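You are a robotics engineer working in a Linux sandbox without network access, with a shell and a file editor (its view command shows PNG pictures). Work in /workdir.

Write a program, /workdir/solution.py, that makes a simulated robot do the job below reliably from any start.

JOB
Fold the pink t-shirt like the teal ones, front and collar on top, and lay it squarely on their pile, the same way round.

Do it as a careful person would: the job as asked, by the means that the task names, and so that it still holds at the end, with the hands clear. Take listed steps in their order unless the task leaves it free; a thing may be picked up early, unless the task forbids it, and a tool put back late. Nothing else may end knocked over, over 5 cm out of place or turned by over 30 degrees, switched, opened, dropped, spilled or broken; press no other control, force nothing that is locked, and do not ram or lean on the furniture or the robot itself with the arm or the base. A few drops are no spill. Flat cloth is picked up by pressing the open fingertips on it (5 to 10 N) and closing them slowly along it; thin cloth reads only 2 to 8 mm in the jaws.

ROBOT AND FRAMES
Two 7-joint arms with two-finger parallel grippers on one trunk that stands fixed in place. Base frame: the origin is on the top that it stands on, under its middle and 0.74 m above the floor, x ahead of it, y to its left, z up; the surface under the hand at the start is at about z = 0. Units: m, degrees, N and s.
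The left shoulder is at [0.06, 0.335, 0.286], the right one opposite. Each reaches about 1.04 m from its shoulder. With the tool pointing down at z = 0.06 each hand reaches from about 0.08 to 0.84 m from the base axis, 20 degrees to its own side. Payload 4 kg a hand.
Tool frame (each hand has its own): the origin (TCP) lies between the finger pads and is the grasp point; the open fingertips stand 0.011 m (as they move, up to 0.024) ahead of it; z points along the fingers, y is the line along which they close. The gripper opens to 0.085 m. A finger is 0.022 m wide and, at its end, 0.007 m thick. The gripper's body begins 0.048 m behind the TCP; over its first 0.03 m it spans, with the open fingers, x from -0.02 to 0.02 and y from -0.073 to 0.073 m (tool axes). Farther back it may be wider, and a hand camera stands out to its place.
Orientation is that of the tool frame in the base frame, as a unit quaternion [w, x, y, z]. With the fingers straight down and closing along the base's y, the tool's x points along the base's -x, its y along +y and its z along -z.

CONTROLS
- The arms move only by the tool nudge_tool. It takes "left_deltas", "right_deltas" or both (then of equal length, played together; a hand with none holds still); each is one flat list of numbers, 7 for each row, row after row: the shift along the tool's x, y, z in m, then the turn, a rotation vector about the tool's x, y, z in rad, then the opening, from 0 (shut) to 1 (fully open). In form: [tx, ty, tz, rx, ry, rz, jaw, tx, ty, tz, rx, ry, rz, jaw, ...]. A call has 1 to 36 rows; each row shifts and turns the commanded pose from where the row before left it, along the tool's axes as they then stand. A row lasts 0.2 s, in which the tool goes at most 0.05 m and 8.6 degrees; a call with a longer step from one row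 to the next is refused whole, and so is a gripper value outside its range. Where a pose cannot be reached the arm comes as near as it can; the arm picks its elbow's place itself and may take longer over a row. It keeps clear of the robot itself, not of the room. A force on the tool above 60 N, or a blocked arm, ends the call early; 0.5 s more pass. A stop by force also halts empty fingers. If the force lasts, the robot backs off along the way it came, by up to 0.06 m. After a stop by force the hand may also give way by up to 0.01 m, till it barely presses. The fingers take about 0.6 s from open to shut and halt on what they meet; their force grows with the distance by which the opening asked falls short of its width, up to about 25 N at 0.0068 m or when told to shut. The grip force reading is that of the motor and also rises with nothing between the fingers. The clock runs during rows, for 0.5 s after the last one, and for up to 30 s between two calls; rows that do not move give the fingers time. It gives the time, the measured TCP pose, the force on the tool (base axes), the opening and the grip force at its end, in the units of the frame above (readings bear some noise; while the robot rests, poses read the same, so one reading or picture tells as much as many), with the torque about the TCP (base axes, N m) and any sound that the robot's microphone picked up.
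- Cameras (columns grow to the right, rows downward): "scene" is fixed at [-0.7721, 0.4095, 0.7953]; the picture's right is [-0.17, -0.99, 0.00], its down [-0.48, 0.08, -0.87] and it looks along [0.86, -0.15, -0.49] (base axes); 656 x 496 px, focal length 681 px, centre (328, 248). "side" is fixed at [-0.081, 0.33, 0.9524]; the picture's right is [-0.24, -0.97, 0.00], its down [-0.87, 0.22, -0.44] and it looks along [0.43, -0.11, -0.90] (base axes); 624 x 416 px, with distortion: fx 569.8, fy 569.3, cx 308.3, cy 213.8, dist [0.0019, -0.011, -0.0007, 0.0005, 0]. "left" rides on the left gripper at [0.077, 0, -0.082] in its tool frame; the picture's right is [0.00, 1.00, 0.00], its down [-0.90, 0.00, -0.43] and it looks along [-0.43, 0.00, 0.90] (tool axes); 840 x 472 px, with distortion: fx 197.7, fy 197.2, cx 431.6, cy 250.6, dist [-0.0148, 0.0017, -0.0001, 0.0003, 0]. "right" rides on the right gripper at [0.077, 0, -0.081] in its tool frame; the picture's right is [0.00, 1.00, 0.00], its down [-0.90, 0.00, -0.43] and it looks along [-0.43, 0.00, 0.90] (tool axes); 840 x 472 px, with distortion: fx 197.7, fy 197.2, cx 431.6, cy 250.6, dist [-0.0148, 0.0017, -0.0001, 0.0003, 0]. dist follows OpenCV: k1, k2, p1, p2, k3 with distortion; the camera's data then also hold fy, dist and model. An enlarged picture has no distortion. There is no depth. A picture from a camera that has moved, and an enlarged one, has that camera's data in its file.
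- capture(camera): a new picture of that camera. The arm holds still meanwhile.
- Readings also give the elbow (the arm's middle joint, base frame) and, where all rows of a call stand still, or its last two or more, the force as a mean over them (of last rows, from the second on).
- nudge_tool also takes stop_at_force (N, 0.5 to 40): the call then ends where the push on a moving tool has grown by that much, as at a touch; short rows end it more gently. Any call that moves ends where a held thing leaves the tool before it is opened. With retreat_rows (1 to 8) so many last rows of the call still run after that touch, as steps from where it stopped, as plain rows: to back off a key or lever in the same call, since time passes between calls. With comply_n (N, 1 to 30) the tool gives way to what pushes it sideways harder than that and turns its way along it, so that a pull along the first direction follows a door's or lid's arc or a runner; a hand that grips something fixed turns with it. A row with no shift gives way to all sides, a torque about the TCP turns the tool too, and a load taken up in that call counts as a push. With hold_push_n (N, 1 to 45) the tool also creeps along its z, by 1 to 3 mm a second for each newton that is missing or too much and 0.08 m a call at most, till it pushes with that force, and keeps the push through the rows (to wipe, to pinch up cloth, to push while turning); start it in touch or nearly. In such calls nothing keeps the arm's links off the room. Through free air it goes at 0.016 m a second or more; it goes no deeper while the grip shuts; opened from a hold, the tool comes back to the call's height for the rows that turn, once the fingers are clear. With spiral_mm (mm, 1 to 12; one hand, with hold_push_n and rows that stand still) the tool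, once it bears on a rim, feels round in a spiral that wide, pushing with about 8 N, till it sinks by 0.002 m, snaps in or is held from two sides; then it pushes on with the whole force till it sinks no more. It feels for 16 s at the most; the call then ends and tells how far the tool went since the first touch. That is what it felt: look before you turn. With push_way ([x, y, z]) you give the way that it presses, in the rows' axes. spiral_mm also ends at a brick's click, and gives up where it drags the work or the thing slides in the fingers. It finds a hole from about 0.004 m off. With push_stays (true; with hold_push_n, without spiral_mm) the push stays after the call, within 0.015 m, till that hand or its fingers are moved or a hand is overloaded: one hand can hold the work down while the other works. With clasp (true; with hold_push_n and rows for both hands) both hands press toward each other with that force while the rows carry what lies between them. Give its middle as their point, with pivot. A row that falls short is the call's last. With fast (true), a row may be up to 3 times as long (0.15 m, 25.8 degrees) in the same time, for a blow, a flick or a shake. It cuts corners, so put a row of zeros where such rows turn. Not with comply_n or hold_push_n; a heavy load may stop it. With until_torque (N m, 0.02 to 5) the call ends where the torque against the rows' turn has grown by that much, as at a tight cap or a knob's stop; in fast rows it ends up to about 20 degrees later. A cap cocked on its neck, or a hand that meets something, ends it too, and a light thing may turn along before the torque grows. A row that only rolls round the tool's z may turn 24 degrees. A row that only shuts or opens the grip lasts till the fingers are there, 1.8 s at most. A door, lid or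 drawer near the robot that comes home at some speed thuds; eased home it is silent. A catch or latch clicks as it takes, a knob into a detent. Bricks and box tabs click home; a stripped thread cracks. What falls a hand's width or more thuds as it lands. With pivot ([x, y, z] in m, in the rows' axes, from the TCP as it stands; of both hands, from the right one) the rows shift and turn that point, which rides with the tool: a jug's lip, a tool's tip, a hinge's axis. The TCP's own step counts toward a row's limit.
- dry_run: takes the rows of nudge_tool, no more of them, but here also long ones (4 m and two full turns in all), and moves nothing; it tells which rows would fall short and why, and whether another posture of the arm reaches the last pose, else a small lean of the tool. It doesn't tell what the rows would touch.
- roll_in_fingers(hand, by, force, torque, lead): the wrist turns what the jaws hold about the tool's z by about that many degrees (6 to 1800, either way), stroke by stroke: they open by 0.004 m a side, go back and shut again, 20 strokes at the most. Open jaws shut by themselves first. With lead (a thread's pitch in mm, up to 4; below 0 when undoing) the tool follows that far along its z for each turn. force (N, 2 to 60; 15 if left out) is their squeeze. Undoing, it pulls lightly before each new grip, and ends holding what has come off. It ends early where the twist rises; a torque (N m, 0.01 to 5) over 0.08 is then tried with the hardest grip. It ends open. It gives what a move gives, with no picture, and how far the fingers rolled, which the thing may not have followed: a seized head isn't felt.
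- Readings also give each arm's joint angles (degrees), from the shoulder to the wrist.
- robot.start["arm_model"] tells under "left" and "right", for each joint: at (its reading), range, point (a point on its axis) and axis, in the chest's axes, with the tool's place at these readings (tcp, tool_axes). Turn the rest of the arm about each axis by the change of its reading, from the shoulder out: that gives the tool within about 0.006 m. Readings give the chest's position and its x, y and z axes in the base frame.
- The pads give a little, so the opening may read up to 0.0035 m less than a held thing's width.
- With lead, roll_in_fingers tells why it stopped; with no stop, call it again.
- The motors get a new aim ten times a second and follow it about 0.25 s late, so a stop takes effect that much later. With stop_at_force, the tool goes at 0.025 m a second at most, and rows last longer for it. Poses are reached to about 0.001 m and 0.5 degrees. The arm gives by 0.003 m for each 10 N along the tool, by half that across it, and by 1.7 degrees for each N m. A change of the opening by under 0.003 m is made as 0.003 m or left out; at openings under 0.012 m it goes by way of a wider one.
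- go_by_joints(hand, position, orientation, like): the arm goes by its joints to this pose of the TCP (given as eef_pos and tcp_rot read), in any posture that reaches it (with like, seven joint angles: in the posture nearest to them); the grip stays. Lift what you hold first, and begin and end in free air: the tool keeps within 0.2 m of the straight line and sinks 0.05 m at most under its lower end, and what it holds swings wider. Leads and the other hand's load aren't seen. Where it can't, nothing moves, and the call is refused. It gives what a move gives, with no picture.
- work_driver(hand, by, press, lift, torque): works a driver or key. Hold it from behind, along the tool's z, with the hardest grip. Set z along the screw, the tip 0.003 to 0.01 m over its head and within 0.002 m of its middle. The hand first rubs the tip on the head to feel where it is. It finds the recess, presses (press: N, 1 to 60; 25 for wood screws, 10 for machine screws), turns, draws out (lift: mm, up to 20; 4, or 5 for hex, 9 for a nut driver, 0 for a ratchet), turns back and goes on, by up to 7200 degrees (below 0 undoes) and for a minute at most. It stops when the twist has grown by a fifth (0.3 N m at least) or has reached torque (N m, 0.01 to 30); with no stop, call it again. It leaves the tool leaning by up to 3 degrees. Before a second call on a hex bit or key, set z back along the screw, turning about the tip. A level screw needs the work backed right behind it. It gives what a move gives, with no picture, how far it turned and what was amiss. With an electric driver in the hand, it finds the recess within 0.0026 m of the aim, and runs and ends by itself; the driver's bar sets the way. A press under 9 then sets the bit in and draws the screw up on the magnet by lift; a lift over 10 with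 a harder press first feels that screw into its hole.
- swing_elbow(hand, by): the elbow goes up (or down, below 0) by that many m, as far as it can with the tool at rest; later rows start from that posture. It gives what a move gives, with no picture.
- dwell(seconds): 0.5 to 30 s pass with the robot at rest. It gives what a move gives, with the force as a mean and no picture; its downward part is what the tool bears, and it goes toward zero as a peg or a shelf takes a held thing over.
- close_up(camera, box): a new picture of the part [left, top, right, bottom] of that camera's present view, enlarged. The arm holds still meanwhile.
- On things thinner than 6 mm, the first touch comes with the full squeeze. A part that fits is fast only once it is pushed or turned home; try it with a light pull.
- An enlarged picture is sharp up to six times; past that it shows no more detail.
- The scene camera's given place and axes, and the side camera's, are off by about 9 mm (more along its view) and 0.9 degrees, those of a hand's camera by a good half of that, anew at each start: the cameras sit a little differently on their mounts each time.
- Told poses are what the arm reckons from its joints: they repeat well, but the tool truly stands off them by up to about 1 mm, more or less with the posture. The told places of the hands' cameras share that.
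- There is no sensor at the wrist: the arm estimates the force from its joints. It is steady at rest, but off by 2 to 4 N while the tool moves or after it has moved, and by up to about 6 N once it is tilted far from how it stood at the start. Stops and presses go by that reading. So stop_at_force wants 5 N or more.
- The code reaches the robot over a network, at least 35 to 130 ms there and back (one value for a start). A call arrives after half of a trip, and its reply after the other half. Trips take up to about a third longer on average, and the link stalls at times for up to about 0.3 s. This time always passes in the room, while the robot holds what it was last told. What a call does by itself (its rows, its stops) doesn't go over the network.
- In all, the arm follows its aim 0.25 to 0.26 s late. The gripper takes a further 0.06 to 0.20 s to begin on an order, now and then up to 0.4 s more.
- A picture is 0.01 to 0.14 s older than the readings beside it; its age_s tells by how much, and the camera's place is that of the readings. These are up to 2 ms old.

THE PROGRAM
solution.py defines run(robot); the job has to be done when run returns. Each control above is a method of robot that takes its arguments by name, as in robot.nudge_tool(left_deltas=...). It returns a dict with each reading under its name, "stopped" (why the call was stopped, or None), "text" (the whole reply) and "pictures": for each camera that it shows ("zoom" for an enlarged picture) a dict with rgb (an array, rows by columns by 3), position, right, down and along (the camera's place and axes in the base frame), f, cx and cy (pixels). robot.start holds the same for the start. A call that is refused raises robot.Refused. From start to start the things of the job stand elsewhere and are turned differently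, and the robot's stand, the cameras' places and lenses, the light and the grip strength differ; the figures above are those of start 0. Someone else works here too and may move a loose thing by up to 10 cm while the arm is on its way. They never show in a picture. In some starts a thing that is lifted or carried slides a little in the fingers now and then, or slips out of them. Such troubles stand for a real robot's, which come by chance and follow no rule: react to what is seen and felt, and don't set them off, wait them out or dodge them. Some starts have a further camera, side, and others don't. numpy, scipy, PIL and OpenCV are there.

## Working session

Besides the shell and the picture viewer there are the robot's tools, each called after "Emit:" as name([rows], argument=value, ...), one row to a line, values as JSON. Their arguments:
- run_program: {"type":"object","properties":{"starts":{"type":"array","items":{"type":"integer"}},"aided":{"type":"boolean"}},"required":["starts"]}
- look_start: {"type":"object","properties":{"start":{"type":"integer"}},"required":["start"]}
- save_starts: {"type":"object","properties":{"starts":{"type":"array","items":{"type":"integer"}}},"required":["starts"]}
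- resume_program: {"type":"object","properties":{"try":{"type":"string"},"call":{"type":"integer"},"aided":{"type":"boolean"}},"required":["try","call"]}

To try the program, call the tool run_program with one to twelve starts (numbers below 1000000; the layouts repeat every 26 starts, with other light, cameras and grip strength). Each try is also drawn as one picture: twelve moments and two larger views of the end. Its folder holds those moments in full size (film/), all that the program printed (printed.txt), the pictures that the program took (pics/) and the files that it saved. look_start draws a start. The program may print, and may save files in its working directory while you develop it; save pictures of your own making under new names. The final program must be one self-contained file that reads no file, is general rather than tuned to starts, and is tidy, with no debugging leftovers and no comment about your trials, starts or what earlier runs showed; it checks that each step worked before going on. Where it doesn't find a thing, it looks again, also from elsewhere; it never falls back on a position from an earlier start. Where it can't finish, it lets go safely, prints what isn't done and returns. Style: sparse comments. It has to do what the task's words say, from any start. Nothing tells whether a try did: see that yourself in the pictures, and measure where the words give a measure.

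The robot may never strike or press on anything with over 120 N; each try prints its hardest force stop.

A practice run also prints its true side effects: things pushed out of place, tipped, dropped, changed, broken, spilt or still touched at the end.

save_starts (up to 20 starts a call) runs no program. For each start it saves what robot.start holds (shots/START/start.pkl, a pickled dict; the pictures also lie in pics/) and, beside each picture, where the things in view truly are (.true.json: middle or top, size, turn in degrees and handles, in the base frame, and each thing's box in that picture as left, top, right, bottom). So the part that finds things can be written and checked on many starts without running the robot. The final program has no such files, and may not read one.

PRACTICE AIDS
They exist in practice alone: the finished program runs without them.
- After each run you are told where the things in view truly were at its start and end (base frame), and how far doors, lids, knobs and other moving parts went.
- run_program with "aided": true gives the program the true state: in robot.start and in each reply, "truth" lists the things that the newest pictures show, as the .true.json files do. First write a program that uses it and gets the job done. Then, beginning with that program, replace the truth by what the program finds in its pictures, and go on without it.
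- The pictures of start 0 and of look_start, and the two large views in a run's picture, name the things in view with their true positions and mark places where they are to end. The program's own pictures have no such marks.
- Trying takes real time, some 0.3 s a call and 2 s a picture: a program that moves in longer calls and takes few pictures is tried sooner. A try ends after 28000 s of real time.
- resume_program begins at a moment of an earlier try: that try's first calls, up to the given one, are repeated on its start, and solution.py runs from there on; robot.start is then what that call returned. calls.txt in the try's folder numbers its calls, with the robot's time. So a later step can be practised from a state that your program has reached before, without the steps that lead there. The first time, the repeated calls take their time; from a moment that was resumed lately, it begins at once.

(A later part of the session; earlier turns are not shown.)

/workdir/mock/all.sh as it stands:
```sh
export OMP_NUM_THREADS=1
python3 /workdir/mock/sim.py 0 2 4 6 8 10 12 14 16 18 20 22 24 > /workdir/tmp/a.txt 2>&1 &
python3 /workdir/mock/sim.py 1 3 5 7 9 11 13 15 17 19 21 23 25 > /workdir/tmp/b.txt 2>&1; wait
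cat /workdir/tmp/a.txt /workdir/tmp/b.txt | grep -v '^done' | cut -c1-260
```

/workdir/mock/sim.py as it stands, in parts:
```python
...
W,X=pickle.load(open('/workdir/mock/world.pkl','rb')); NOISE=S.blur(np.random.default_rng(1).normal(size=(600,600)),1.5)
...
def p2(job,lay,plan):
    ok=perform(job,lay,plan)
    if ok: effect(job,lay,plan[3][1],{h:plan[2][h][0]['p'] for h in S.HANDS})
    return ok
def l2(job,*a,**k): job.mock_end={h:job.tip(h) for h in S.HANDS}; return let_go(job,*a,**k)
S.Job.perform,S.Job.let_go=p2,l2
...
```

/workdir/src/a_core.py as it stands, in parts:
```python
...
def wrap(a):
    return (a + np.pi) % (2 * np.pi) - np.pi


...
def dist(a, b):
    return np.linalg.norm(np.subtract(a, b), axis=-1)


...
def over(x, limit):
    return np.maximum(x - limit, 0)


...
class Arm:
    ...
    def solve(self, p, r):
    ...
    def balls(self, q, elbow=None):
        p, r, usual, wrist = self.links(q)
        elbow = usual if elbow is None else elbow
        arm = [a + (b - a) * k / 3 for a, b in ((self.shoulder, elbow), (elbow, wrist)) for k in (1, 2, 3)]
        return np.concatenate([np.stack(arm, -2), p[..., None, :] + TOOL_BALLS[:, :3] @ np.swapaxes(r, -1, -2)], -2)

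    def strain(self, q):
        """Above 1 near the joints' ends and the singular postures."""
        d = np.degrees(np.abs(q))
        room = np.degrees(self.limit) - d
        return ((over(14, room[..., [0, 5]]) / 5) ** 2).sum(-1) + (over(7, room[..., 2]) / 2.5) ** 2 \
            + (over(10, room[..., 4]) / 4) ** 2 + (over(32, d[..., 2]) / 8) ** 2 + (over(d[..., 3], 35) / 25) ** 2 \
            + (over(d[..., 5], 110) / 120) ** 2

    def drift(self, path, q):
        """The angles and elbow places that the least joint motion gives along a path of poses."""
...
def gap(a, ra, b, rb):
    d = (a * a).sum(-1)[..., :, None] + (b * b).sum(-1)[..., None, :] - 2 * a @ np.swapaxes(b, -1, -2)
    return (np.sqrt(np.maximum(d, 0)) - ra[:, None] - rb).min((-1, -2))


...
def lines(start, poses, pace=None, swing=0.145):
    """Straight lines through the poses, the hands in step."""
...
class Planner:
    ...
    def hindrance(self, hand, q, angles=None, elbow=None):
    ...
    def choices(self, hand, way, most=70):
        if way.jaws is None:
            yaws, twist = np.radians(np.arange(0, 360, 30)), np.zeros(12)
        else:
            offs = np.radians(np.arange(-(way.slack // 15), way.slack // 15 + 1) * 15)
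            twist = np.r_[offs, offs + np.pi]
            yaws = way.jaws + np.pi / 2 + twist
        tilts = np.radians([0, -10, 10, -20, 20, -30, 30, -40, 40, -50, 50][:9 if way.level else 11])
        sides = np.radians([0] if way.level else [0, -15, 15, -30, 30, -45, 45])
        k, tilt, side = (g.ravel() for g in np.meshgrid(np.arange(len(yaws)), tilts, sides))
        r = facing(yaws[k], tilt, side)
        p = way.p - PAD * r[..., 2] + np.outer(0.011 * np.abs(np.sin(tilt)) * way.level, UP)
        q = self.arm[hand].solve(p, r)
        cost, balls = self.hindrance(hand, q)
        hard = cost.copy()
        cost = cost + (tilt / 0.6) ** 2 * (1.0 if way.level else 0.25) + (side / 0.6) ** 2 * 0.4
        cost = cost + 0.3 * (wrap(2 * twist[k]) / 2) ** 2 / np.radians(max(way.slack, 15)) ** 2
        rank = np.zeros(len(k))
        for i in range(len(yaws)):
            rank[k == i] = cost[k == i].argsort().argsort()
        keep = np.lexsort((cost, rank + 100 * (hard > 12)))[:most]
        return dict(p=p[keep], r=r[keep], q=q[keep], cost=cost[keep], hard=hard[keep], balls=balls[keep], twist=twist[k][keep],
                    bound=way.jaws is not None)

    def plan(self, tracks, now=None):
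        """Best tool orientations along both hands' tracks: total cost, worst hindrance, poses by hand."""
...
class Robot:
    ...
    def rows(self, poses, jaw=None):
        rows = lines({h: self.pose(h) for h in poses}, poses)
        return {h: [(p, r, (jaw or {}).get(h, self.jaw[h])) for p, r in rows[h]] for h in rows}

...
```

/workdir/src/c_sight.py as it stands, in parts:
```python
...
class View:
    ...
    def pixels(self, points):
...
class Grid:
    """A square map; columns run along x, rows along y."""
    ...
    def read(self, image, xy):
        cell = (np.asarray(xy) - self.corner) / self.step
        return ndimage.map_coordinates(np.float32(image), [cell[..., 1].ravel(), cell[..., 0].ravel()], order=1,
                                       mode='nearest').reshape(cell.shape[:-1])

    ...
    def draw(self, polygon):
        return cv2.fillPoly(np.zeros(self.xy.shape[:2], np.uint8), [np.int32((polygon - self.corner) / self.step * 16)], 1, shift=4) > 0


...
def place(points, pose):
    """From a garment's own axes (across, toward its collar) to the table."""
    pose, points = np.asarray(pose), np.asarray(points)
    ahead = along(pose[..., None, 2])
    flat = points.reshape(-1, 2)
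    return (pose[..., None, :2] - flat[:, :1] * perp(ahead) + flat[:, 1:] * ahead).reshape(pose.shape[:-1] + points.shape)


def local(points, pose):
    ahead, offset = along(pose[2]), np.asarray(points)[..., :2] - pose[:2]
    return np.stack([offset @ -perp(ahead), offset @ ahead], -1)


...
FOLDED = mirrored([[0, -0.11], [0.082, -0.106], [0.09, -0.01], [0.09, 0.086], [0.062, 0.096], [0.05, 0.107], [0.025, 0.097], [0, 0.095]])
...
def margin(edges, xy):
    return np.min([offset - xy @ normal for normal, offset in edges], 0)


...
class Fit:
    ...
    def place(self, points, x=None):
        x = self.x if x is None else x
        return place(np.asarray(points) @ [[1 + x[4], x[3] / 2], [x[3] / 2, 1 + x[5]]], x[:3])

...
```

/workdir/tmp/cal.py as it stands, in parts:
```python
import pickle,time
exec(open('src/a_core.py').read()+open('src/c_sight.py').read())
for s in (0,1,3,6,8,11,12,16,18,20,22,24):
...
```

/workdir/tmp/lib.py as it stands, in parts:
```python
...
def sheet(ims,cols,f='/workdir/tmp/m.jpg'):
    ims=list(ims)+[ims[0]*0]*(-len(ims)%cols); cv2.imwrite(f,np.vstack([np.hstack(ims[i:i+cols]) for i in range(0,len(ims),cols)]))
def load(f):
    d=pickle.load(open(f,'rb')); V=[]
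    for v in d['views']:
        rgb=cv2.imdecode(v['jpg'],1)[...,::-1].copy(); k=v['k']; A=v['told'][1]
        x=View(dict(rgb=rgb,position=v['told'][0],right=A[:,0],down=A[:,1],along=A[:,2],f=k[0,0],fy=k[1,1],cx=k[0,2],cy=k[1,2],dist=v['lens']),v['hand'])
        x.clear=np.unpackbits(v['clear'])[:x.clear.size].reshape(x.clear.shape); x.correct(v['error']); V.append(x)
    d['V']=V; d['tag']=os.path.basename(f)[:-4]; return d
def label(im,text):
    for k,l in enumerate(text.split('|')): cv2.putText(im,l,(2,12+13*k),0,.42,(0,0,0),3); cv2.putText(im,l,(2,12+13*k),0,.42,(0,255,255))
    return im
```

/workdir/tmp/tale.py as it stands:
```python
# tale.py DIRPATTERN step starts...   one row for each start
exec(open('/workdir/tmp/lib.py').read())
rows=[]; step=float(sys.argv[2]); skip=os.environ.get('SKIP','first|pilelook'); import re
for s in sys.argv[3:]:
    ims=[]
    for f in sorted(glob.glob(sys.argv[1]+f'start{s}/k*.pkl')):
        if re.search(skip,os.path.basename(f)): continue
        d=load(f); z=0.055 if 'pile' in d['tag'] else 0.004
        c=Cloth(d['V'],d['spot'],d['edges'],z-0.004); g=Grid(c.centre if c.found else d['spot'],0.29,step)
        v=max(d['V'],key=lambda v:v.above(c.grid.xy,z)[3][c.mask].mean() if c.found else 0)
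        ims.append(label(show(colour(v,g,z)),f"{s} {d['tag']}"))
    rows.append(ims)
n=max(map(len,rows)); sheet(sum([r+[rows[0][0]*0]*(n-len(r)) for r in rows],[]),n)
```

View /workdir/tmp/m.jpg

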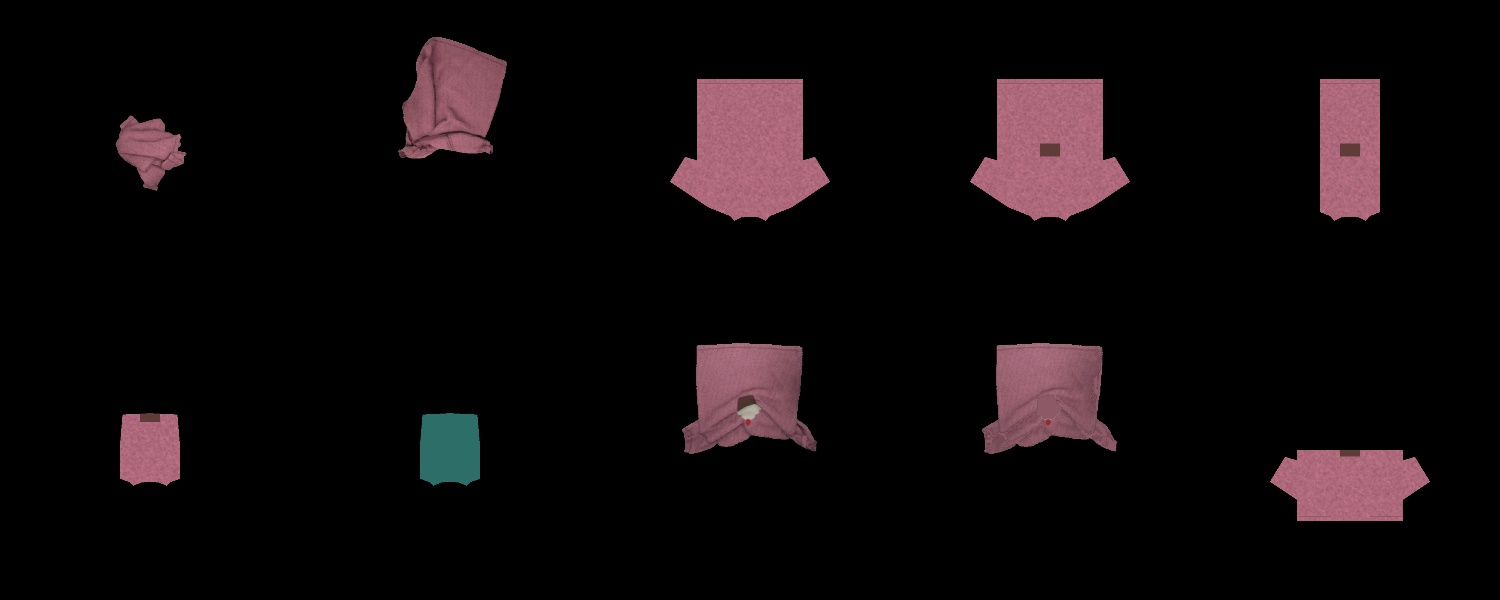

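```bash
cd /workdir; python3 - <<'E'
s=open('mock/sim.py').read()
s=s.replace("    return ok\n","""    m=job.link; g=S.Grid((0.25,0),0.7,0.004); im=np.zeros(g.xy.shape[:2]+(3,),np.uint8)+60; im[g.xy@m.w['wall'][0]>m.w['wall'][1]]=(90,90,140); im[S.margin(m.w['edges'],g.xy)>0]=200
    im[g.draw(S.place(S.FOLDED,m.w['pile']))]=(120,130,20); l=np.float32((S.local(g.xy,m.shirt[1])+0.45)*1000); k=cv2.remap(np.uint8(X[m.shirt[0]][1]),l[...,0],l[...,1],0)>0; im[k]=cv2.remap(X[m.shirt[0]][0],l[...,0],l[...,1],1)[k][:,::-1]
    for c,r in (((0.06,0.335),0.047),((0.06,-0.335),0.047),((0.01,0),0.05)): im[S.dist(g.xy,c)<r]=255
    for h,c in zip(S.HANDS,((0,0,255),(255,0,0))):
        P=np.int32((np.array([x['p'][:2]+S.PAD*x['r'][:2,2] for x in plan[2][h]])-g.corner)/g.step); cv2.polylines(im,[P],False,c); cv2.circle(im,tuple(map(int,P[0])),3,c)
    im=np.ascontiguousarray(np.swapaxes(im,0,1)[::-1,::-1])[60:290]; cv2.putText(im,f'{os.getcwd().split("start")[-1]} {lay.name} {plan[1]:.1f}',(2,14),0,.5,(0,255,255)); cv2.imwrite(f'p{job.count:02d}.png',im)
    if plan[1]>4: print('   ',lay.name,[[round(float(job.planner.hindrance(h,x['q'])[0]),1) for x in plan[2][h]] for h in S.HANDS])
    return ok
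""")
open('mock/sim.py','w').write(s)
E
cat > mock/pic.py <<'E'
import sys,glob,cv2,numpy as np
R=[[cv2.imread(f) for f in sorted(glob.glob(f'/workdir/tmp/mk/start{n}/p*.png'))] for n in sys.argv[1:]]; n=max(map(len,R))
cv2.imwrite('/workdir/tmp/m.jpg',np.vstack([np.hstack(r+[r[0]*0]*(n-len(r))) for r in R]))
E
export OMP_NUM_THREADS=1; python3 mock/sim.py 10 22 25 & python3 mock/sim.py 1 8 11 15; wait; python3 mock/pic.py 10 22 25 1 8 11 15
```

```text
done 16
1 robot 141 real 16 heap:12/5/0.5 hem:32/24/0.1 half:10/7/0.0 pile:8/2/0.1
    pile [[0.0, 0.0, 0.0, 0.0, 0.0, 0.0, 0.0, 0.0, 0.0, 0.0, 0.0], [0.0, 0.0, 0.0, 0.0, 0.0, 0.0, 0.0, 0.0, 0.0, 0.0, 0.0]]
done 18
10 robot 130 real 18 heap:15/9/0.3 hem:26/19/0.1 half:9/7/0.0 pile:42/2/32.1
done 17
8 robot 143 real 17 heap:32/19/1.6 hem:38/29/0.2 half:10/7/0.1 pile:7/1/1.0
    pile [[3.9, 0.0, 0.0, 0.0, 0.1, 0.1, 0.1, 0.0, 0.0, 0.0, 0.0, 0.0], [0.3, 0.3, 0.0, 0.0, 0.0, 0.0, 0.0, 0.0, 0.0, 0.0, 0.0, 0.0]]
done 17
22 robot 117 real 17 heap:19/12/0.0 hem:32/24/0.0 half:12/8/0.0 pile:22/1/10.3
done 16
11 robot 136 real 16 heap:24/14/0.9 hem:43/37/0.0 half:9/4/0.4 pile:6/0/0.2
    pile [[0.0, 0.0, 0.0, 0.0, 0.0, 0.0, 0.0, 0.0, 0.0, 0.0], [0.0, 0.0, 0.0, 0.0, 0.0, 0.0, 0.0, 0.0, 0.0, 0.0]]
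done 16
25 robot 141 real 16 heap:9/4/0.4 hem:9/3/0.1 half:8/4/0.0 pile:12/0/5.4
done 16
15 robot 151 real 16 heap:25/15/0.2 hem:37/29/0.0 half:11/8/0.1 pile:7/0/1.0
```

View /workdir/tmp/m.jpg

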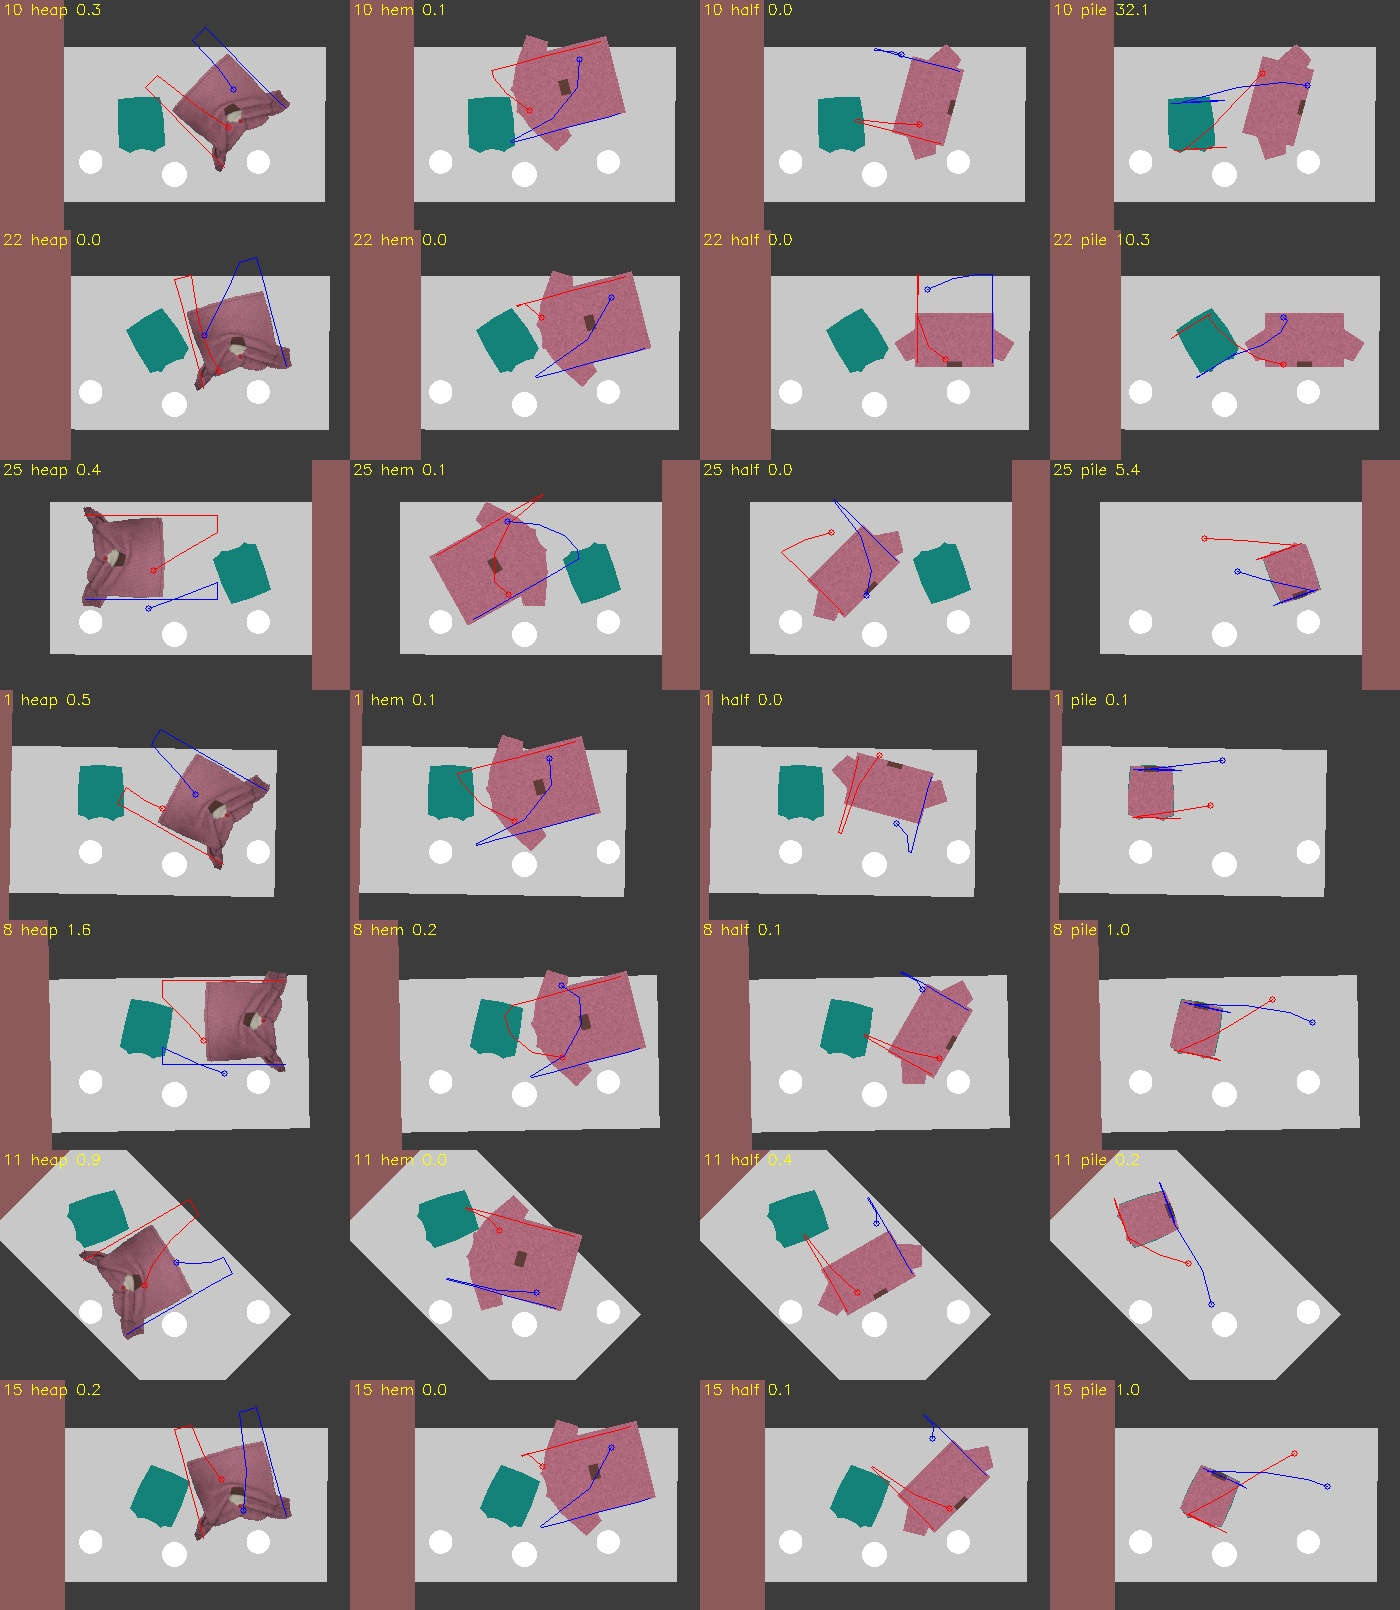

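```bash
cd /workdir; python3 - <<'E'
s=open('mock/sim.py').read()
i=s.index("    if plan[1]>4:"); j=s.index("    return ok")
s=s[:i]+'''    if plan[1]>4 and os.environ.get('DBG'):
        poses=plan[2]; P=job.planner; rows=S.lines({h:(poses[h][0]['p'],poses[h][0]['r']) for h in S.HANDS},poses,pace=0.06,swing=0.25); B=[]; np.set_printoptions(linewidth=200,suppress=True)
        for h in S.HANDS:
            q=P.arm[h].solve(*(np.array(x) for x in zip(*rows[h]))); a,e=P.arm[h].drift(rows[h],poses[h][0]['q']); c,b=P.hindrance(h,q,a,e); B.append(b); k=c.argmax()
            print(lay.name,h,c.round(0).astype(int),'worst',np.degrees(a[k]).round(),'usual',np.degrees(q[k]).round(),'elbow',e[k].round(2),'p',rows[h][k][0].round(2),'strain',P.arm[h].strain(a[k]*[1,1,1,.3,1,1]).round(1))
        print('gap',(S.gap(B[0],S.RADII,B[1],S.RADII)*1000).astype(int))
'''+s[j:]
open('mock/sim.py','w').write(s)
E
export OMP_NUM_THREADS=1 DBG=1; python3 mock/sim.py 10 22 >tmp/a.txt & python3 mock/sim.py 25 12; wait; cat tmp/a.txt
```

```text
pile left [0 0 0 0 0 0 0 0 0 0 0 0 0 0 0 0 0 0 0 0 0 0 0 0] worst [-29.  41. 110. -18.  33. -58.] usual [-29.  41. 110. -18.  33. -58.] elbow [0.3 0.2 0.6] p [0.4  0.09 0.02] strain 0.0
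pile right [0 0 0 0 0 0 0 0 0 0 0 2 5 6 3 1 0 0 0 0 0 0 0 0] worst [ 45. -28. 109. -17. 104.  17.] usual [ 31. -28. 109. -15. 101.   8.] elbow [-0.08 -0.47  0.66] p [ 0.19 -0.35  0.41] strain 0.0
gap [48 52 57 62 67 66 65 65 65 64 64 64 65 71 66 61 56 51 51 35 36 33 33 33]
done 17
25 robot 141 real 17 heap:9/4/0.4 hem:9/3/0.1 half:8/4/0.0 pile:12/0/5.4
heap left [1 0 0 0 0 0 0 0 0 0 0 0 0 0 0 0 0 0 0 0 0 0 0 0 0 0 0] worst [-83.  36. 136.   8.  28.   3.] usual [-83.  36. 136.   8.  28.   3.] elbow [0.09 0.08 0.63] p [0.1  0.15 0.02] strain 0.0
heap right [0 0 0 0 0 0 0 0 0 0 0 0 0 0 0 0 0 0 0 0 0 0 0 0 0 0 0] worst [ 61.  36. 136.  86.  19.  25.] usual [ 61.  36. 136.  86.  19.  25.] elbow [ 0.18 -0.11  0.63] p [0.13 0.01 0.02] strain 0.0
gap [ 11  24  30  36  44  53  63  75  71  70  70  72  73  60  90 112 106  94  83  73  65  62  61  55  47  32  20]
done 16
12 robot 145 real 16 heap:21/4/5.9 hem:9/3/0.2 half:7/4/0.0 pile:7/1/0.2
pile left [ 0  0  0  0  0  0  0  0  0  0  0  0  0  1  9 21 32 32 25 14  3  0  0  0  0  0  0  0  0] worst [-27. -26. 117. -29.  96. -24.] usual [  1. -24. 117. -32. 104. -10.] elbow [-0.1   0.41  0.66] p [0.12 0.17 0.4 ] strain 0.0
pile right [0 0 0 0 0 0 0 0 0 0 0 0 0 0 0 0 0 0 0 0 0 0 0 0 0 0 0 0 0] worst [  0.  34. 132.   0.  14. 105.] usual [  0.  34. 132.   0.  14. 105.] elbow [ 0.29 -0.33  0.64] p [ 0.37 -0.33  0.02] strain 0.0
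gap [49 52 55 58 62 65 60 61 69 55 43 37 36 32 32 34 40 40 35 32 30 31 45 54 67 64 64 65 63]
done 19
10 robot 130 real 19 heap:15/9/0.3 hem:26/19/0.1 half:9/7/0.0 pile:42/2/32.1
pile left [4 1 0 0 0 0 0 0 0 0 0 0 0 0 1 1 1 1 1 1 1 1 0 0 0 1 1 0 0 0 0] worst [ -95.   56.   80.   38.   53. -121.] usual [ -95.   56.   80.   38.   53. -121.] elbow [ 0.03 -0.02  0.52] p [ 0.16 -0.23  0.02] strain 0.0
pile right [ 0  0  0  0  0  0  0  0  0  0  0  0  0  0  0  0  0  0  0  0  0  0  1  5 10  6  2  0  0  0  0] worst [-46. -36. 100.  32.  61.  23.] usual [ 89.  20. 100. -10.  55.  62.] elbow [-0.11 -0.15  0.63] p [0.11 0.11 0.22] strain 0.0
gap [56 27 14 22 27 35 25 22 27 19 20 31 23 23 31 26 27 35 32 31 27 27 29 35 35 31 32 32 32 32 32]
done 17
22 robot 117 real 17 heap:19/12/0.0 hem:32/24/0.0 half:12/8/0.0 pile:22/1/10.3
```

```bash
cd /workdir; python3 - <<'E'
def sub(f,a,b):
    s=open(f).read(); assert a in s,(f,a); open(f,'w').write(s.replace(a,b,1))
sub('src/a_core.py',"        cost = cost + 0.3 * (wrap(2","        cost = cost + (over(0.22, dist(balls[:, 5, :2], self.arm[hand].shoulder[:2])) / 0.06) ** 2\n        cost = cost + 0.3 * (wrap(2")
E
cat src/[a-d]_*.py x_exp.py > solution.py; FACE=0 bash mock/all.sh
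```

```text
0 robot 132 real 15 heap:12/6/0.0 hem:12/8/0.0 half:8/5/0.0 pile:10/3/0.9
2 robot 143 real 14 heap:9/3/0.0 hem:10/5/0.1 half:7/5/0.0 pile:10/1/0.3
4 robot 151 real 15 heap:9/4/0.2 hem:8/3/0.0 half:6/4/0.0 pile:8/0/0.0
6 robot 136 real 15 heap:18/11/0.7 hem:28/20/1.7 half:12/8/0.4 pile:13/0/2.4
8 robot 138 real 15 heap:32/19/1.6 hem:31/26/0.3 half:11/7/0.7 pile:7/1/0.9
10 robot 141 real 15 heap:15/9/0.3 hem:16/12/0.0 half:9/7/0.0 pile:10/2/0.9
12 robot 135 real 14 heap:21/4/5.9 hem:8/3/0.1 half:7/4/0.0 pile:7/1/0.2
14 robot 136 real 15 heap:10/4/0.0 hem:13/8/0.1 half:9/7/0.0 pile:11/3/0.2
16 robot 130 real 14 heap:14/9/0.0 hem:15/11/0.0 half:7/5/0.0 pile:7/1/0.1
18 robot 137 real 13 heap:22/6/1.4 hem:13/9/0.0 half:6/3/0.0 pile:5/0/0.0
20 robot 141 real 14 heap:23/8/2.7 hem:17/12/0.2 half:8/6/0.0 pile:8/3/0.1
MOCK: short right 0.0 [ 43.  21.  32. 128. -19.  35. 181.]
MOCK: short right 0.0 [ 41.  23.  30. 128. -20.  34. 184.]
MOCK: short right 0.0 [ 41.  23.  30. 128. -20.  34. 184.]
MOCK: short right 0.0 [ 41.  23.  30. 128. -20.  34. 184.]
MOCK: short right 0.0 [ 41.  23.  30. 128. -20.  34. 184.]
MOCK: short right 0.0 [ 41.  23.  30. 128. -20.  34. 184.]
MOCK: short right 0.0 [ 41.  23.  30. 128. -20.  34. 184.]
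MOCK: short right 0.0 [ 41.  23.  30. 128. -20.  34. 184.]
MOCK: short right 0.0 [ 41.  23.  30. 128. -20.  34. 184.]
MOCK: short right 0.0 [ 41.  23.  30. 128. -20.  34. 184.]
MOCK: short right 0.0 [ 41.  23.  30. 128. -20.  34. 184.]
MOCK: short right 0.0 [ 41.  23.  30. 128. -20.  34. 184.]
MOCK: short right 0.0 [ 41.  23.  30. 128. -20.  34. 184.]
MOCK: short right 0.0 [ 41.  23.  30. 128. -20.  34. 184.]
MOCK: short right 0.0 [ 41.  23.  30. 128. -20.  34. 184.]
MOCK: short right 0.0 [ 41.  23.  30. 128. -20.  34. 184.]
MOCK: short right 0.0 [ 41.  23.  30. 128. -20.  34. 184.]
MOCK: short right 0.0 [ 41.  23.  30. 128. -20.  34. 184.]
MOCK: short right 0.0 [ 41.  23.  30. 128. -20.  34. 184.]
MOCK: short right 0.0 [ 41.  23.  30. 128. -20.  34. 184.]
MOCK: short right 0.0 [ 41.  23.  30. 128. -20.  34. 184.]
MOCK: short right 0.0 [ 41.  23.  30. 128. -20.  34. 184.]
MOCK: short right 0.0 [ 41.  23.  30. 128. -20.  34. 184.]
MOCK: short right 0.0 [ 41.  23.  30. 128. -20.  34. 184.]
MOCK: short right 0.0 [ 41.  23.  30. 128. -20.  34. 184.]
22 robot 140 real 14 heap:19/12/0.0 hem:22/18/0.0 half:11/8/0.0 pile:16/1/4.1
24 robot 141 real 15 heap:9/4/0.1 hem:12/6/0.2 half:6/4/0.0 pile:8/0/0.0
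1 robot 137 real 15 heap:12/4/0.3 hem:22/17/0.7 half:10/8/0.0 pile:13/1/2.2
3 robot 138 real 15 heap:17/9/0.7 hem:23/18/0.3 half:8/6/0.0 pile:7/1/0.2
5 robot 149 real 15 heap:9/4/0.3 hem:9/4/0.0 half:7/5/0.0 pile:11/1/0.2
7 robot 147 real 14 heap:10/3/0.1 hem:9/4/0.1 half:9/6/0.0 pile:13/2/0.3
9 robot 133 real 14 heap:19/12/0.6 hem:29/21/1.7 half:11/8/0.6 pile:9/0/1.1
11 robot 133 real 14 heap:25/14/0.9 hem:35/30/0.1 half:9/4/0.4 pile:6/0/0.1
MOCK: short right 0.002 [ 63.  77. -34.  -4.  31.  91. -76.]
MOCK: short right 0.0001 [ 67.  77. -33. -12.  31.  99. -68.]
MOCK: short right 0.0002 [ 70.  78. -31. -20.  32. 106. -60.]
MOCK: short right 0.0001 [ 73.  78. -28. -28.  33. 113. -52.]
MOCK: short right 0.0001 [ 76.  79. -26. -36.  34. 120. -43.]
MOCK: short right 0.0 [ 78.  80. -22. -44.  35. 128. -35.]
MOCK: short right 0.0 [ 80.  81. -18. -52.  35. 135. -25.]
MOCK: short right 0.0 [ 80.  82. -14. -59.  36. 143. -16.]
MOCK: short right 0.0 [ 80.  82.  -9. -67.  36. 151.  -7.]
13 robot 155 real 15 heap:9/4/0.3 hem:9/5/0.0 half:7/4/0.0 pile:9/0/0.0
15 robot 148 real 15 heap:25/15/0.2 hem:30/22/1.7 half:11/8/0.4 pile:7/0/1.0
17 robot 132 real 15 heap:9/4/0.1 hem:9/5/0.0 half:8/5/0.0 pile:7/2/0.9
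19 robot 142 real 15 heap:13/6/0.6 hem:10/4/0.1 half:7/4/0.0 pile:8/1/0.0
MOCK: short right 0.0002 [ 72.  75. -13.   2.  -5.  98. -51.]
21 robot 134 real 15 heap:9/4/0.2 hem:8/4/0.0 half:7/5/0.0 pile:8/3/0.4
23 robot 140 real 14 heap:9/3/0.1 hem:10/5/0.1 half:8/6/0.0 pile:11/2/0.0
25 robot 133 real 14 heap:9/4/0.1 hem:8/3/0.1 half:8/4/0.0 pile:7/0/0.3
```

Emit:
run_program(starts=[0,1,2,3,4,5,7,9,10,11,12,16])

```text
start 0: the program ran to its end; ended at 202 s after 82 calls; force stops 0; side effects: none; picture: runs/014_start0/film.png
truly, at the start (base frame, m): pink t-shirt middle [0.183, 0.16, 0.028], its own corners (two of the hem, then the upper outer ends) [[0.125, 0.19, 0.002], [0.136, 0.099, 0.002], [0.161, 0.066, 0.001], [0.156, 0.249, 0.001]], the middle of its top edge [0.277, 0.121, 0.002], 21% lying open; folded teal t-shirt middle [0.247, -0.147, 0.031], turned -65.0 degrees; folded teal t-shirt middle [0.255, -0.141, 0.01], turned -67.0 degrees
truly, at the end (base frame, m): pink t-shirt middle [0.239, -0.151, 0.059], its own corners (two of the hem, then the upper outer ends) [[0.325, -0.14, 0.043], [0.348, -0.151, 0.043], [0.236, -0.11, 0.072], [0.274, -0.149, 0.042]], the middle of its top edge [0.335, -0.107, 0.049], 25% lying open; folded teal t-shirt middle [0.247, -0.147, 0.031], turned -65.0 degrees; folded teal t-shirt middle [0.255, -0.141, 0.01], turned -67.0 degrees
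truly, parts that move: pink mailer right inner wall turns from 90 (shut) to 0 (open) degrees: 0 at the start, 0 to 0 on the way, 0 at the end; pink mailer right wall top turns from 90 (shut) to 0 (open) degrees: 0 at the start, 0 to 0 on the way, 0 at the end; pink mailer right outer wall turns from 90 (shut) to 0 (open) degrees: -0 at the start, -0 to -0 on the way, -0 at the end; pink mailer right back ear turns from 90 (shut) to 0 (open) degrees: 0 at the start, 0 to 0 on the way, 0 at the end; pink mailer right front ear turns from 90 (shut) to 0 (open) degrees: -0 at the start, -0 to -0 on the way, -0 at the end; pink mailer right lid wing turns from 90 (shut) to 0 (open) degrees: 0 at the start, 0 to 0 on the way, 0 at the end
done 1848

start 1: the program ran to its end; ended at 182 s after 73 calls; force stops 0; side effects: none; picture: runs/014_start1/film.png
truly, at the start (base frame, m): pink t-shirt middle [0.205, -0.03, 0.028], its own corners (two of the hem, then the upper outer ends) [[0.27, -0.031, 0.002], [0.221, 0.046, 0.002], [0.184, 0.065, 0.001], [0.268, -0.098, 0.001]], the middle of its top edge [0.103, -0.034, 0.002], 20% lying open; folded teal t-shirt middle [0.295, 0.294, 0.031], turned 89.0 degrees; folded teal t-shirt middle [0.285, 0.292, 0.01], turned 87.0 degrees
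truly, at the end (base frame, m): pink t-shirt middle [0.295, 0.294, 0.055], its own corners (two of the hem, then the upper outer ends) [[0.197, 0.292, 0.043], [0.213, 0.327, 0.052], [0.272, 0.252, 0.06], [0.268, 0.321, 0.043]], the middle of its top edge [0.185, 0.286, 0.047], 27% lying open; folded teal t-shirt middle [0.295, 0.294, 0.031], turned 89.0 degrees; folded teal t-shirt middle [0.285, 0.292, 0.01], turned 87.0 degrees
done 1966

start 2: the program ran to its end; ended at 188 s after 83 calls; force stops 0; side effects: none; picture: runs/014_start2/film.png
truly, at the start (base frame, m): pink t-shirt middle [0.282, -0.033, 0.028], its own corners (two of the hem, then the upper outer ends) [[0.346, -0.049, 0.002], [0.314, 0.038, 0.002], [0.283, 0.064, 0.001], [0.329, -0.114, 0.001]], the middle of its top edge [0.181, -0.015, 0.002], 20% lying open; folded teal t-shirt middle [0.284, 0.344, 0.031], turned 84.0 degrees; folded teal t-shirt middle [0.274, 0.347, 0.01], turned 82.0 degrees
truly, at the end (base frame, m): pink t-shirt middle [0.297, 0.35, 0.059], its own corners (two of the hem, then the upper outer ends) [[0.165, 0.334, 0.043], [0.187, 0.373, 0.043], [0.302, 0.344, 0.042], [0.3, 0.378, 0.066]], the middle of its top edge [0.21, 0.371, 0.06], 26% lying open; folded teal t-shirt middle [0.284, 0.344, 0.031], turned 84.0 degrees; folded teal t-shirt middle [0.274, 0.347, 0.01], turned 82.0 degrees
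done 1881

start 3: the program ran to its end; ended at 306 s after 113 calls; force stops 1, the hardest at 60 N; side effects: none; picture: runs/014_start3/film.png
truly, at the start (base frame, m): pink t-shirt middle [0.222, -0.273, 0.028], its own corners (two of the hem, then the upper outer ends) [[0.275, -0.312, 0.002], [0.278, -0.22, 0.002], [0.258, -0.184, 0.001], [0.235, -0.366, 0.001]], the middle of its top edge [0.135, -0.22, 0.002], 20% lying open; folded teal t-shirt middle [0.282, 0.097, 0.031], turned 87.0 degrees; folded teal t-shirt middle [0.272, 0.096, 0.01], turned 85.0 degrees
truly, at the end (base frame, m): pink t-shirt middle [0.322, 0.096, 0.053], its own corners (two of the hem, then the upper outer ends) [[0.344, 0.138, 0.043], [0.442, 0.04, 0.002], [0.233, 0.056, 0.047], [0.25, 0.131, 0.042]], the middle of its top edge [0.159, 0.098, 0.04], 31% lying open; folded teal t-shirt middle [0.282, 0.097, 0.031], turned 87.0 degrees; folded teal t-shirt middle [0.272, 0.096, 0.01], turned 85.0 degrees
truly, parts that move: pink mailer right inner wall turns from 90 (shut) to 0 (open) degrees: 0 at the start, 0 to 0 on the way, 0 at the end
done 2616

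start 4: the program ran to its end; ended at 180 s after 69 calls; force stops 0; side effects: none; picture: runs/014_start4/film.png
truly, at the start (base frame, m): pink t-shirt middle [0.297, -0.022, 0.028], its own corners (two of the hem, then the upper outer ends) [[0.36, -0.039, 0.002], [0.331, 0.048, 0.002], [0.3, 0.074, 0.001], [0.342, -0.104, 0.001]], the middle of its top edge [0.197, -0.002, 0.002], 20% lying open; folded teal t-shirt middle [0.331, 0.36, 0.031], turned 65.0 degrees; folded teal t-shirt middle [0.322, 0.355, 0.01], turned 62.0 degrees
truly, at the end (base frame, m): pink t-shirt middle [0.334, 0.351, 0.054], its own corners (two of the hem, then the upper outer ends) [[0.244, 0.382, 0.043], [0.284, 0.45, 0.053], [0.316, 0.315, 0.054], [0.307, 0.383, 0.042]], the middle of its top edge [0.241, 0.41, 0.048], 29% lying open; folded teal t-shirt middle [0.331, 0.36, 0.031], turned 65.0 degrees; folded teal t-shirt middle [0.322, 0.355, 0.01], turned 62.0 degrees
done 2024

start 5: the program ran to its end; ended at 185 s after 73 calls; force stops 0; side effects: none; picture: runs/014_start5/film.png
truly, at the start (base frame, m): pink t-shirt middle [0.259, -0.121, 0.028], its own corners (two of the hem, then the upper outer ends) [[0.324, -0.128, 0.002], [0.282, -0.047, 0.002], [0.248, -0.025, 0.001], [0.316, -0.195, 0.001]], the middle of its top edge [0.157, -0.116, 0.002], 20% lying open; folded teal t-shirt middle [0.277, 0.331, 0.031], turned 88.0 degrees; folded teal t-shirt middle [0.267, 0.329, 0.01], turned 86.0 degrees
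truly, at the end (base frame, m): pink t-shirt middle [0.286, 0.334, 0.055], its own corners (two of the hem, then the upper outer ends) [[0.163, 0.311, 0.042], [0.184, 0.356, 0.043], [0.302, 0.302, 0.047], [0.26, 0.38, 0.054]], the middle of its top edge [0.182, 0.342, 0.06], 27% lying open; folded teal t-shirt middle [0.277, 0.331, 0.031], turned 88.0 degrees; folded teal t-shirt middle [0.267, 0.329, 0.01], turned 86.0 degrees
done 1837

start 7: the program ran to its end; ended at 182 s after 71 calls; force stops 0; side effects: none; picture: runs/014_start7/film.png
truly, at the start (base frame, m): pink t-shirt middle [0.21, -0.01, 0.028], its own corners (two of the hem, then the upper outer ends) [[0.271, -0.034, 0.002], [0.251, 0.056, 0.002], [0.224, 0.086, 0.001], [0.246, -0.096, 0.001]], the middle of its top edge [0.113, 0.02, 0.002], 20% lying open; folded teal t-shirt middle [0.283, 0.405, 0.031], turned 96.0 degrees
truly, at the end (base frame, m): pink t-shirt middle [0.292, 0.405, 0.06], its own corners (two of the hem, then the upper outer ends) [[0.212, 0.389, 0.05], [0.263, 0.373, 0.055], [0.281, 0.4, 0.042], [0.243, 0.441, 0.056]], the middle of its top edge [0.166, 0.403, 0.042], 27% lying open; folded teal t-shirt middle [0.283, 0.405, 0.031], turned 96.0 degrees; folded teal t-shirt middle [0.271, 0.396, 0.01], turned 94.0 degrees
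done 1694

start 9: the program ran to its end; ended at 181 s after 71 calls; force stops 0; side effects: none; picture: runs/014_start9/film.png
truly, at the start (base frame, m): pink t-shirt middle [0.317, -0.293, 0.028], its own corners (two of the hem, then the upper outer ends) [[0.379, -0.314, 0.002], [0.354, -0.226, 0.002], [0.324, -0.197, 0.001], [0.358, -0.377, 0.001]], the middle of its top edge [0.218, -0.269, 0.002], 21% lying open; folded teal t-shirt middle [0.238, 0.083, 0.031], turned 66.0 degrees; folded teal t-shirt middle [0.229, 0.078, 0.01], turned 64.0 degrees
truly, at the end (base frame, m): pink t-shirt middle [0.247, 0.081, 0.055], its own corners (two of the hem, then the upper outer ends) [[0.142, 0.12, 0.043], [0.158, 0.152, 0.043], [0.212, 0.052, 0.058], [0.252, 0.108, 0.043]], the middle of its top edge [0.148, 0.115, 0.055], 28% lying open; folded teal t-shirt middle [0.238, 0.083, 0.031], turned 66.0 degrees; folded teal t-shirt middle [0.229, 0.078, 0.01], turned 64.0 degrees
done 1832

start 10: the program ran to its end; ended at 176 s after 68 calls; force stops 0; side effects: none; picture: runs/014_start10/film.png
truly, at the start (base frame, m): pink t-shirt middle [0.281, -0.281, 0.028], its own corners (two of the hem, then the upper outer ends) [[0.332, -0.321, 0.002], [0.338, -0.229, 0.002], [0.32, -0.192, 0.001], [0.291, -0.373, 0.001]], the middle of its top edge [0.195, -0.224, 0.002], 21% lying open; folded teal t-shirt middle [0.207, 0.135, 0.031], turned 93.0 degrees
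truly, at the end (base frame, m): pink t-shirt middle [0.209, 0.149, 0.056], its own corners (two of the hem, then the upper outer ends) [[0.106, 0.109, 0.043], [0.166, 0.132, 0.043], [0.198, 0.168, 0.043], [0.189, 0.183, 0.07]], the middle of its top edge [0.088, 0.131, 0.042], 29% lying open; folded teal t-shirt middle [0.207, 0.135, 0.031], turned 93.0 degrees; folded teal t-shirt middle [0.196, 0.129, 0.01], turned 90.0 degrees
truly, parts that move: pink mailer right inner wall turns from 90 (shut) to 0 (open) degrees: 0 at the start, 0 to 0 on the way, 0 at the end
done 1689

start 11: the program ran to its end; ended at 170 s after 67 calls; force stops 0; side effects: none; picture: runs/014_start11/film.png
truly, at the start (base frame, m): pink t-shirt middle [0.177, 0.015, 0.028], its own corners (two of the hem, then the upper outer ends) [[0.184, -0.05, 0.002], [0.254, 0.008, 0.002], [0.268, 0.047, 0.001], [0.117, -0.056, 0.001]], the middle of its top edge [0.16, 0.116, 0.002], 20% lying open; folded teal t-shirt middle [0.433, 0.31, 0.031], turned 20.0 degrees; folded teal t-shirt middle [0.424, 0.313, 0.01], turned 17.0 degrees
truly, at the end (base frame, m): pink t-shirt middle [0.439, 0.309, 0.056], its own corners (two of the hem, then the upper outer ends) [[0.378, 0.401, 0.043], [0.418, 0.391, 0.043], [0.418, 0.308, 0.043], [0.47, 0.33, 0.062]], the middle of its top edge [0.401, 0.413, 0.048], 27% lying open; folded teal t-shirt middle [0.433, 0.31, 0.031], turned 20.0 degrees; folded teal t-shirt middle [0.424, 0.313, 0.01], turned 17.0 degrees
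truly, parts that move: pink mailer right inner wall turns from 90 (shut) to 0 (open) degrees: 0 at the start, 0 to 0 on the way, 0 at the end; pink mailer right wall top turns from 90 (shut) to 0 (open) degrees: 0 at the start, 0 to 0 on the way, 0 at the end; pink mailer right outer wall turns from 90 (shut) to 0 (open) degrees: -0 at the start, -0 to -0 on the way, -0 at the end; pink mailer right front ear turns from 90 (shut) to 0 (open) degrees: -0 at the start, -0 to -0 on the way, -0 at the end
done 1739

start 12: the program ran to its end; ended at 228 s after 90 calls; force stops 0; side effects: none; picture: runs/014_start12/film.png
truly, at the start (base frame, m): pink t-shirt middle [0.177, 0.084, 0.028], its own corners (two of the hem, then the upper outer ends) [[0.114, 0.101, 0.002], [0.144, 0.014, 0.002], [0.175, -0.013, 0.001], [0.131, 0.165, 0.001]], the middle of its top edge [0.277, 0.065, 0.002], 21% lying open; wrapped brownie middle [0.705, 0.0, 0.014], turned -90.0 degrees; folded teal t-shirt middle [0.263, -0.307, 0.031], turned -92.0 degrees; folded teal t-shirt middle [0.273, -0.306, 0.01], turned -95.0 degrees
truly, at the end (base frame, m): pink t-shirt middle [0.228, -0.31, 0.06], its own corners (two of the hem, then the upper outer ends) [[0.318, -0.349, 0.05], [0.356, -0.34, 0.044], [0.244, -0.368, 0.057], [0.213, -0.33, 0.043]], the middle of its top edge [0.272, -0.225, 0.054], 31% lying open; folded teal t-shirt middle [0.263, -0.307, 0.031], turned -92.0 degrees; folded teal t-shirt middle [0.273, -0.306, 0.01], turned -95.0 degrees
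truly, parts that move: pink mailer right inner wall turns from 90 (shut) to 0 (open) degrees: 0 at the start, 0 to 0 on the way, 0 at the end; pink mailer right wall top turns from 90 (shut) to 0 (open) degrees: 0 at the start, 0 to 0 on the way, 0 at the end; pink mailer right front ear turns from 90 (shut) to 0 (open) degrees: -0 at the start, -0 to -0 on the way, -0 at the end; pink mailer right outer wall turns from 90 (shut) to 0 (open) degrees: -0 at the start, -0 to -0 on the way, -0 at the end
done 2042

start 16: the program ran to its end; ended at 187 s after 71 calls; force stops 0; side effects: none; picture: runs/014_start16/film.png
truly, at the start (base frame, m): pink t-shirt middle [0.248, -0.128, 0.028], its own corners (two of the hem, then the upper outer ends) [[0.313, -0.14, 0.002], [0.276, -0.056, 0.002], [0.243, -0.032, 0.001], [0.3, -0.206, 0.001]], the middle of its top edge [0.147, -0.117, 0.002], 20% lying open; folded teal t-shirt middle [0.295, 0.147, 0.031], turned 90.0 degrees; folded teal t-shirt middle [0.285, 0.144, 0.01], turned 88.0 degrees
truly, at the end (base frame, m): pink t-shirt middle [0.297, 0.148, 0.056], its own corners (two of the hem, then the upper outer ends) [[0.191, 0.16, 0.043], [0.179, 0.192, 0.044], [0.294, 0.12, 0.052], [0.284, 0.175, 0.043]], the middle of its top edge [0.194, 0.146, 0.053], 26% lying open; folded teal t-shirt middle [0.295, 0.147, 0.031], turned 90.0 degrees; folded teal t-shirt middle [0.285, 0.144, 0.01], turned 88.0 degrees
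truly, parts that move: pink mailer right inner wall turns from 90 (shut) to 0 (open) degrees: 0 at the start, 0 to 0 on the way, 0 at the end
done 1936
```

```bash
cd /workdir; python3 tmp/tale.py runs/014_ 0.0025 0 1 2 3 4 5 7 9 10 11 12 16; cp tmp/m.jpg tmp/m1.jpg; cat > tmp/fin.py <<'E'
# fin.py RUN starts : half state and final state, big
exec(open('/workdir/tmp/lib.py').read())
ims=[]
for s in sys.argv[2:]:
    fs=sorted(glob.glob(f'/workdir/runs/{sys.argv[1]}_start{s}/k*_pile.pkl'))
    if not fs: continue
    d=load(fs[-1]); l=np.dstack(np.meshgrid(np.linspace(-0.16,0.16,400),np.linspace(0.16,-0.16,400))); xy=place(l,d['pile'])
    v=min(d['V'],key=lambda v:dist(v.eye[:2],d['pile'][:2])); u,w=v.pixels(np.dstack([xy,xy[...,0]*0+0.06])); im=cv2.remap(v.rgb[...,::-1].copy(),u,w,1)
    cv2.polylines(im,[np.int32((FOLDED*[1,-1]+0.16)*1250)],True,(0,255,255)); ims.append(label(im,s))
sheet(ims,4)
E
python3 tmp/fin.py 014 0 1 2 3 4 5 7 9 10 11 12 16
```

```text
(no output)
```

View /workdir/tmp/m1.jpg

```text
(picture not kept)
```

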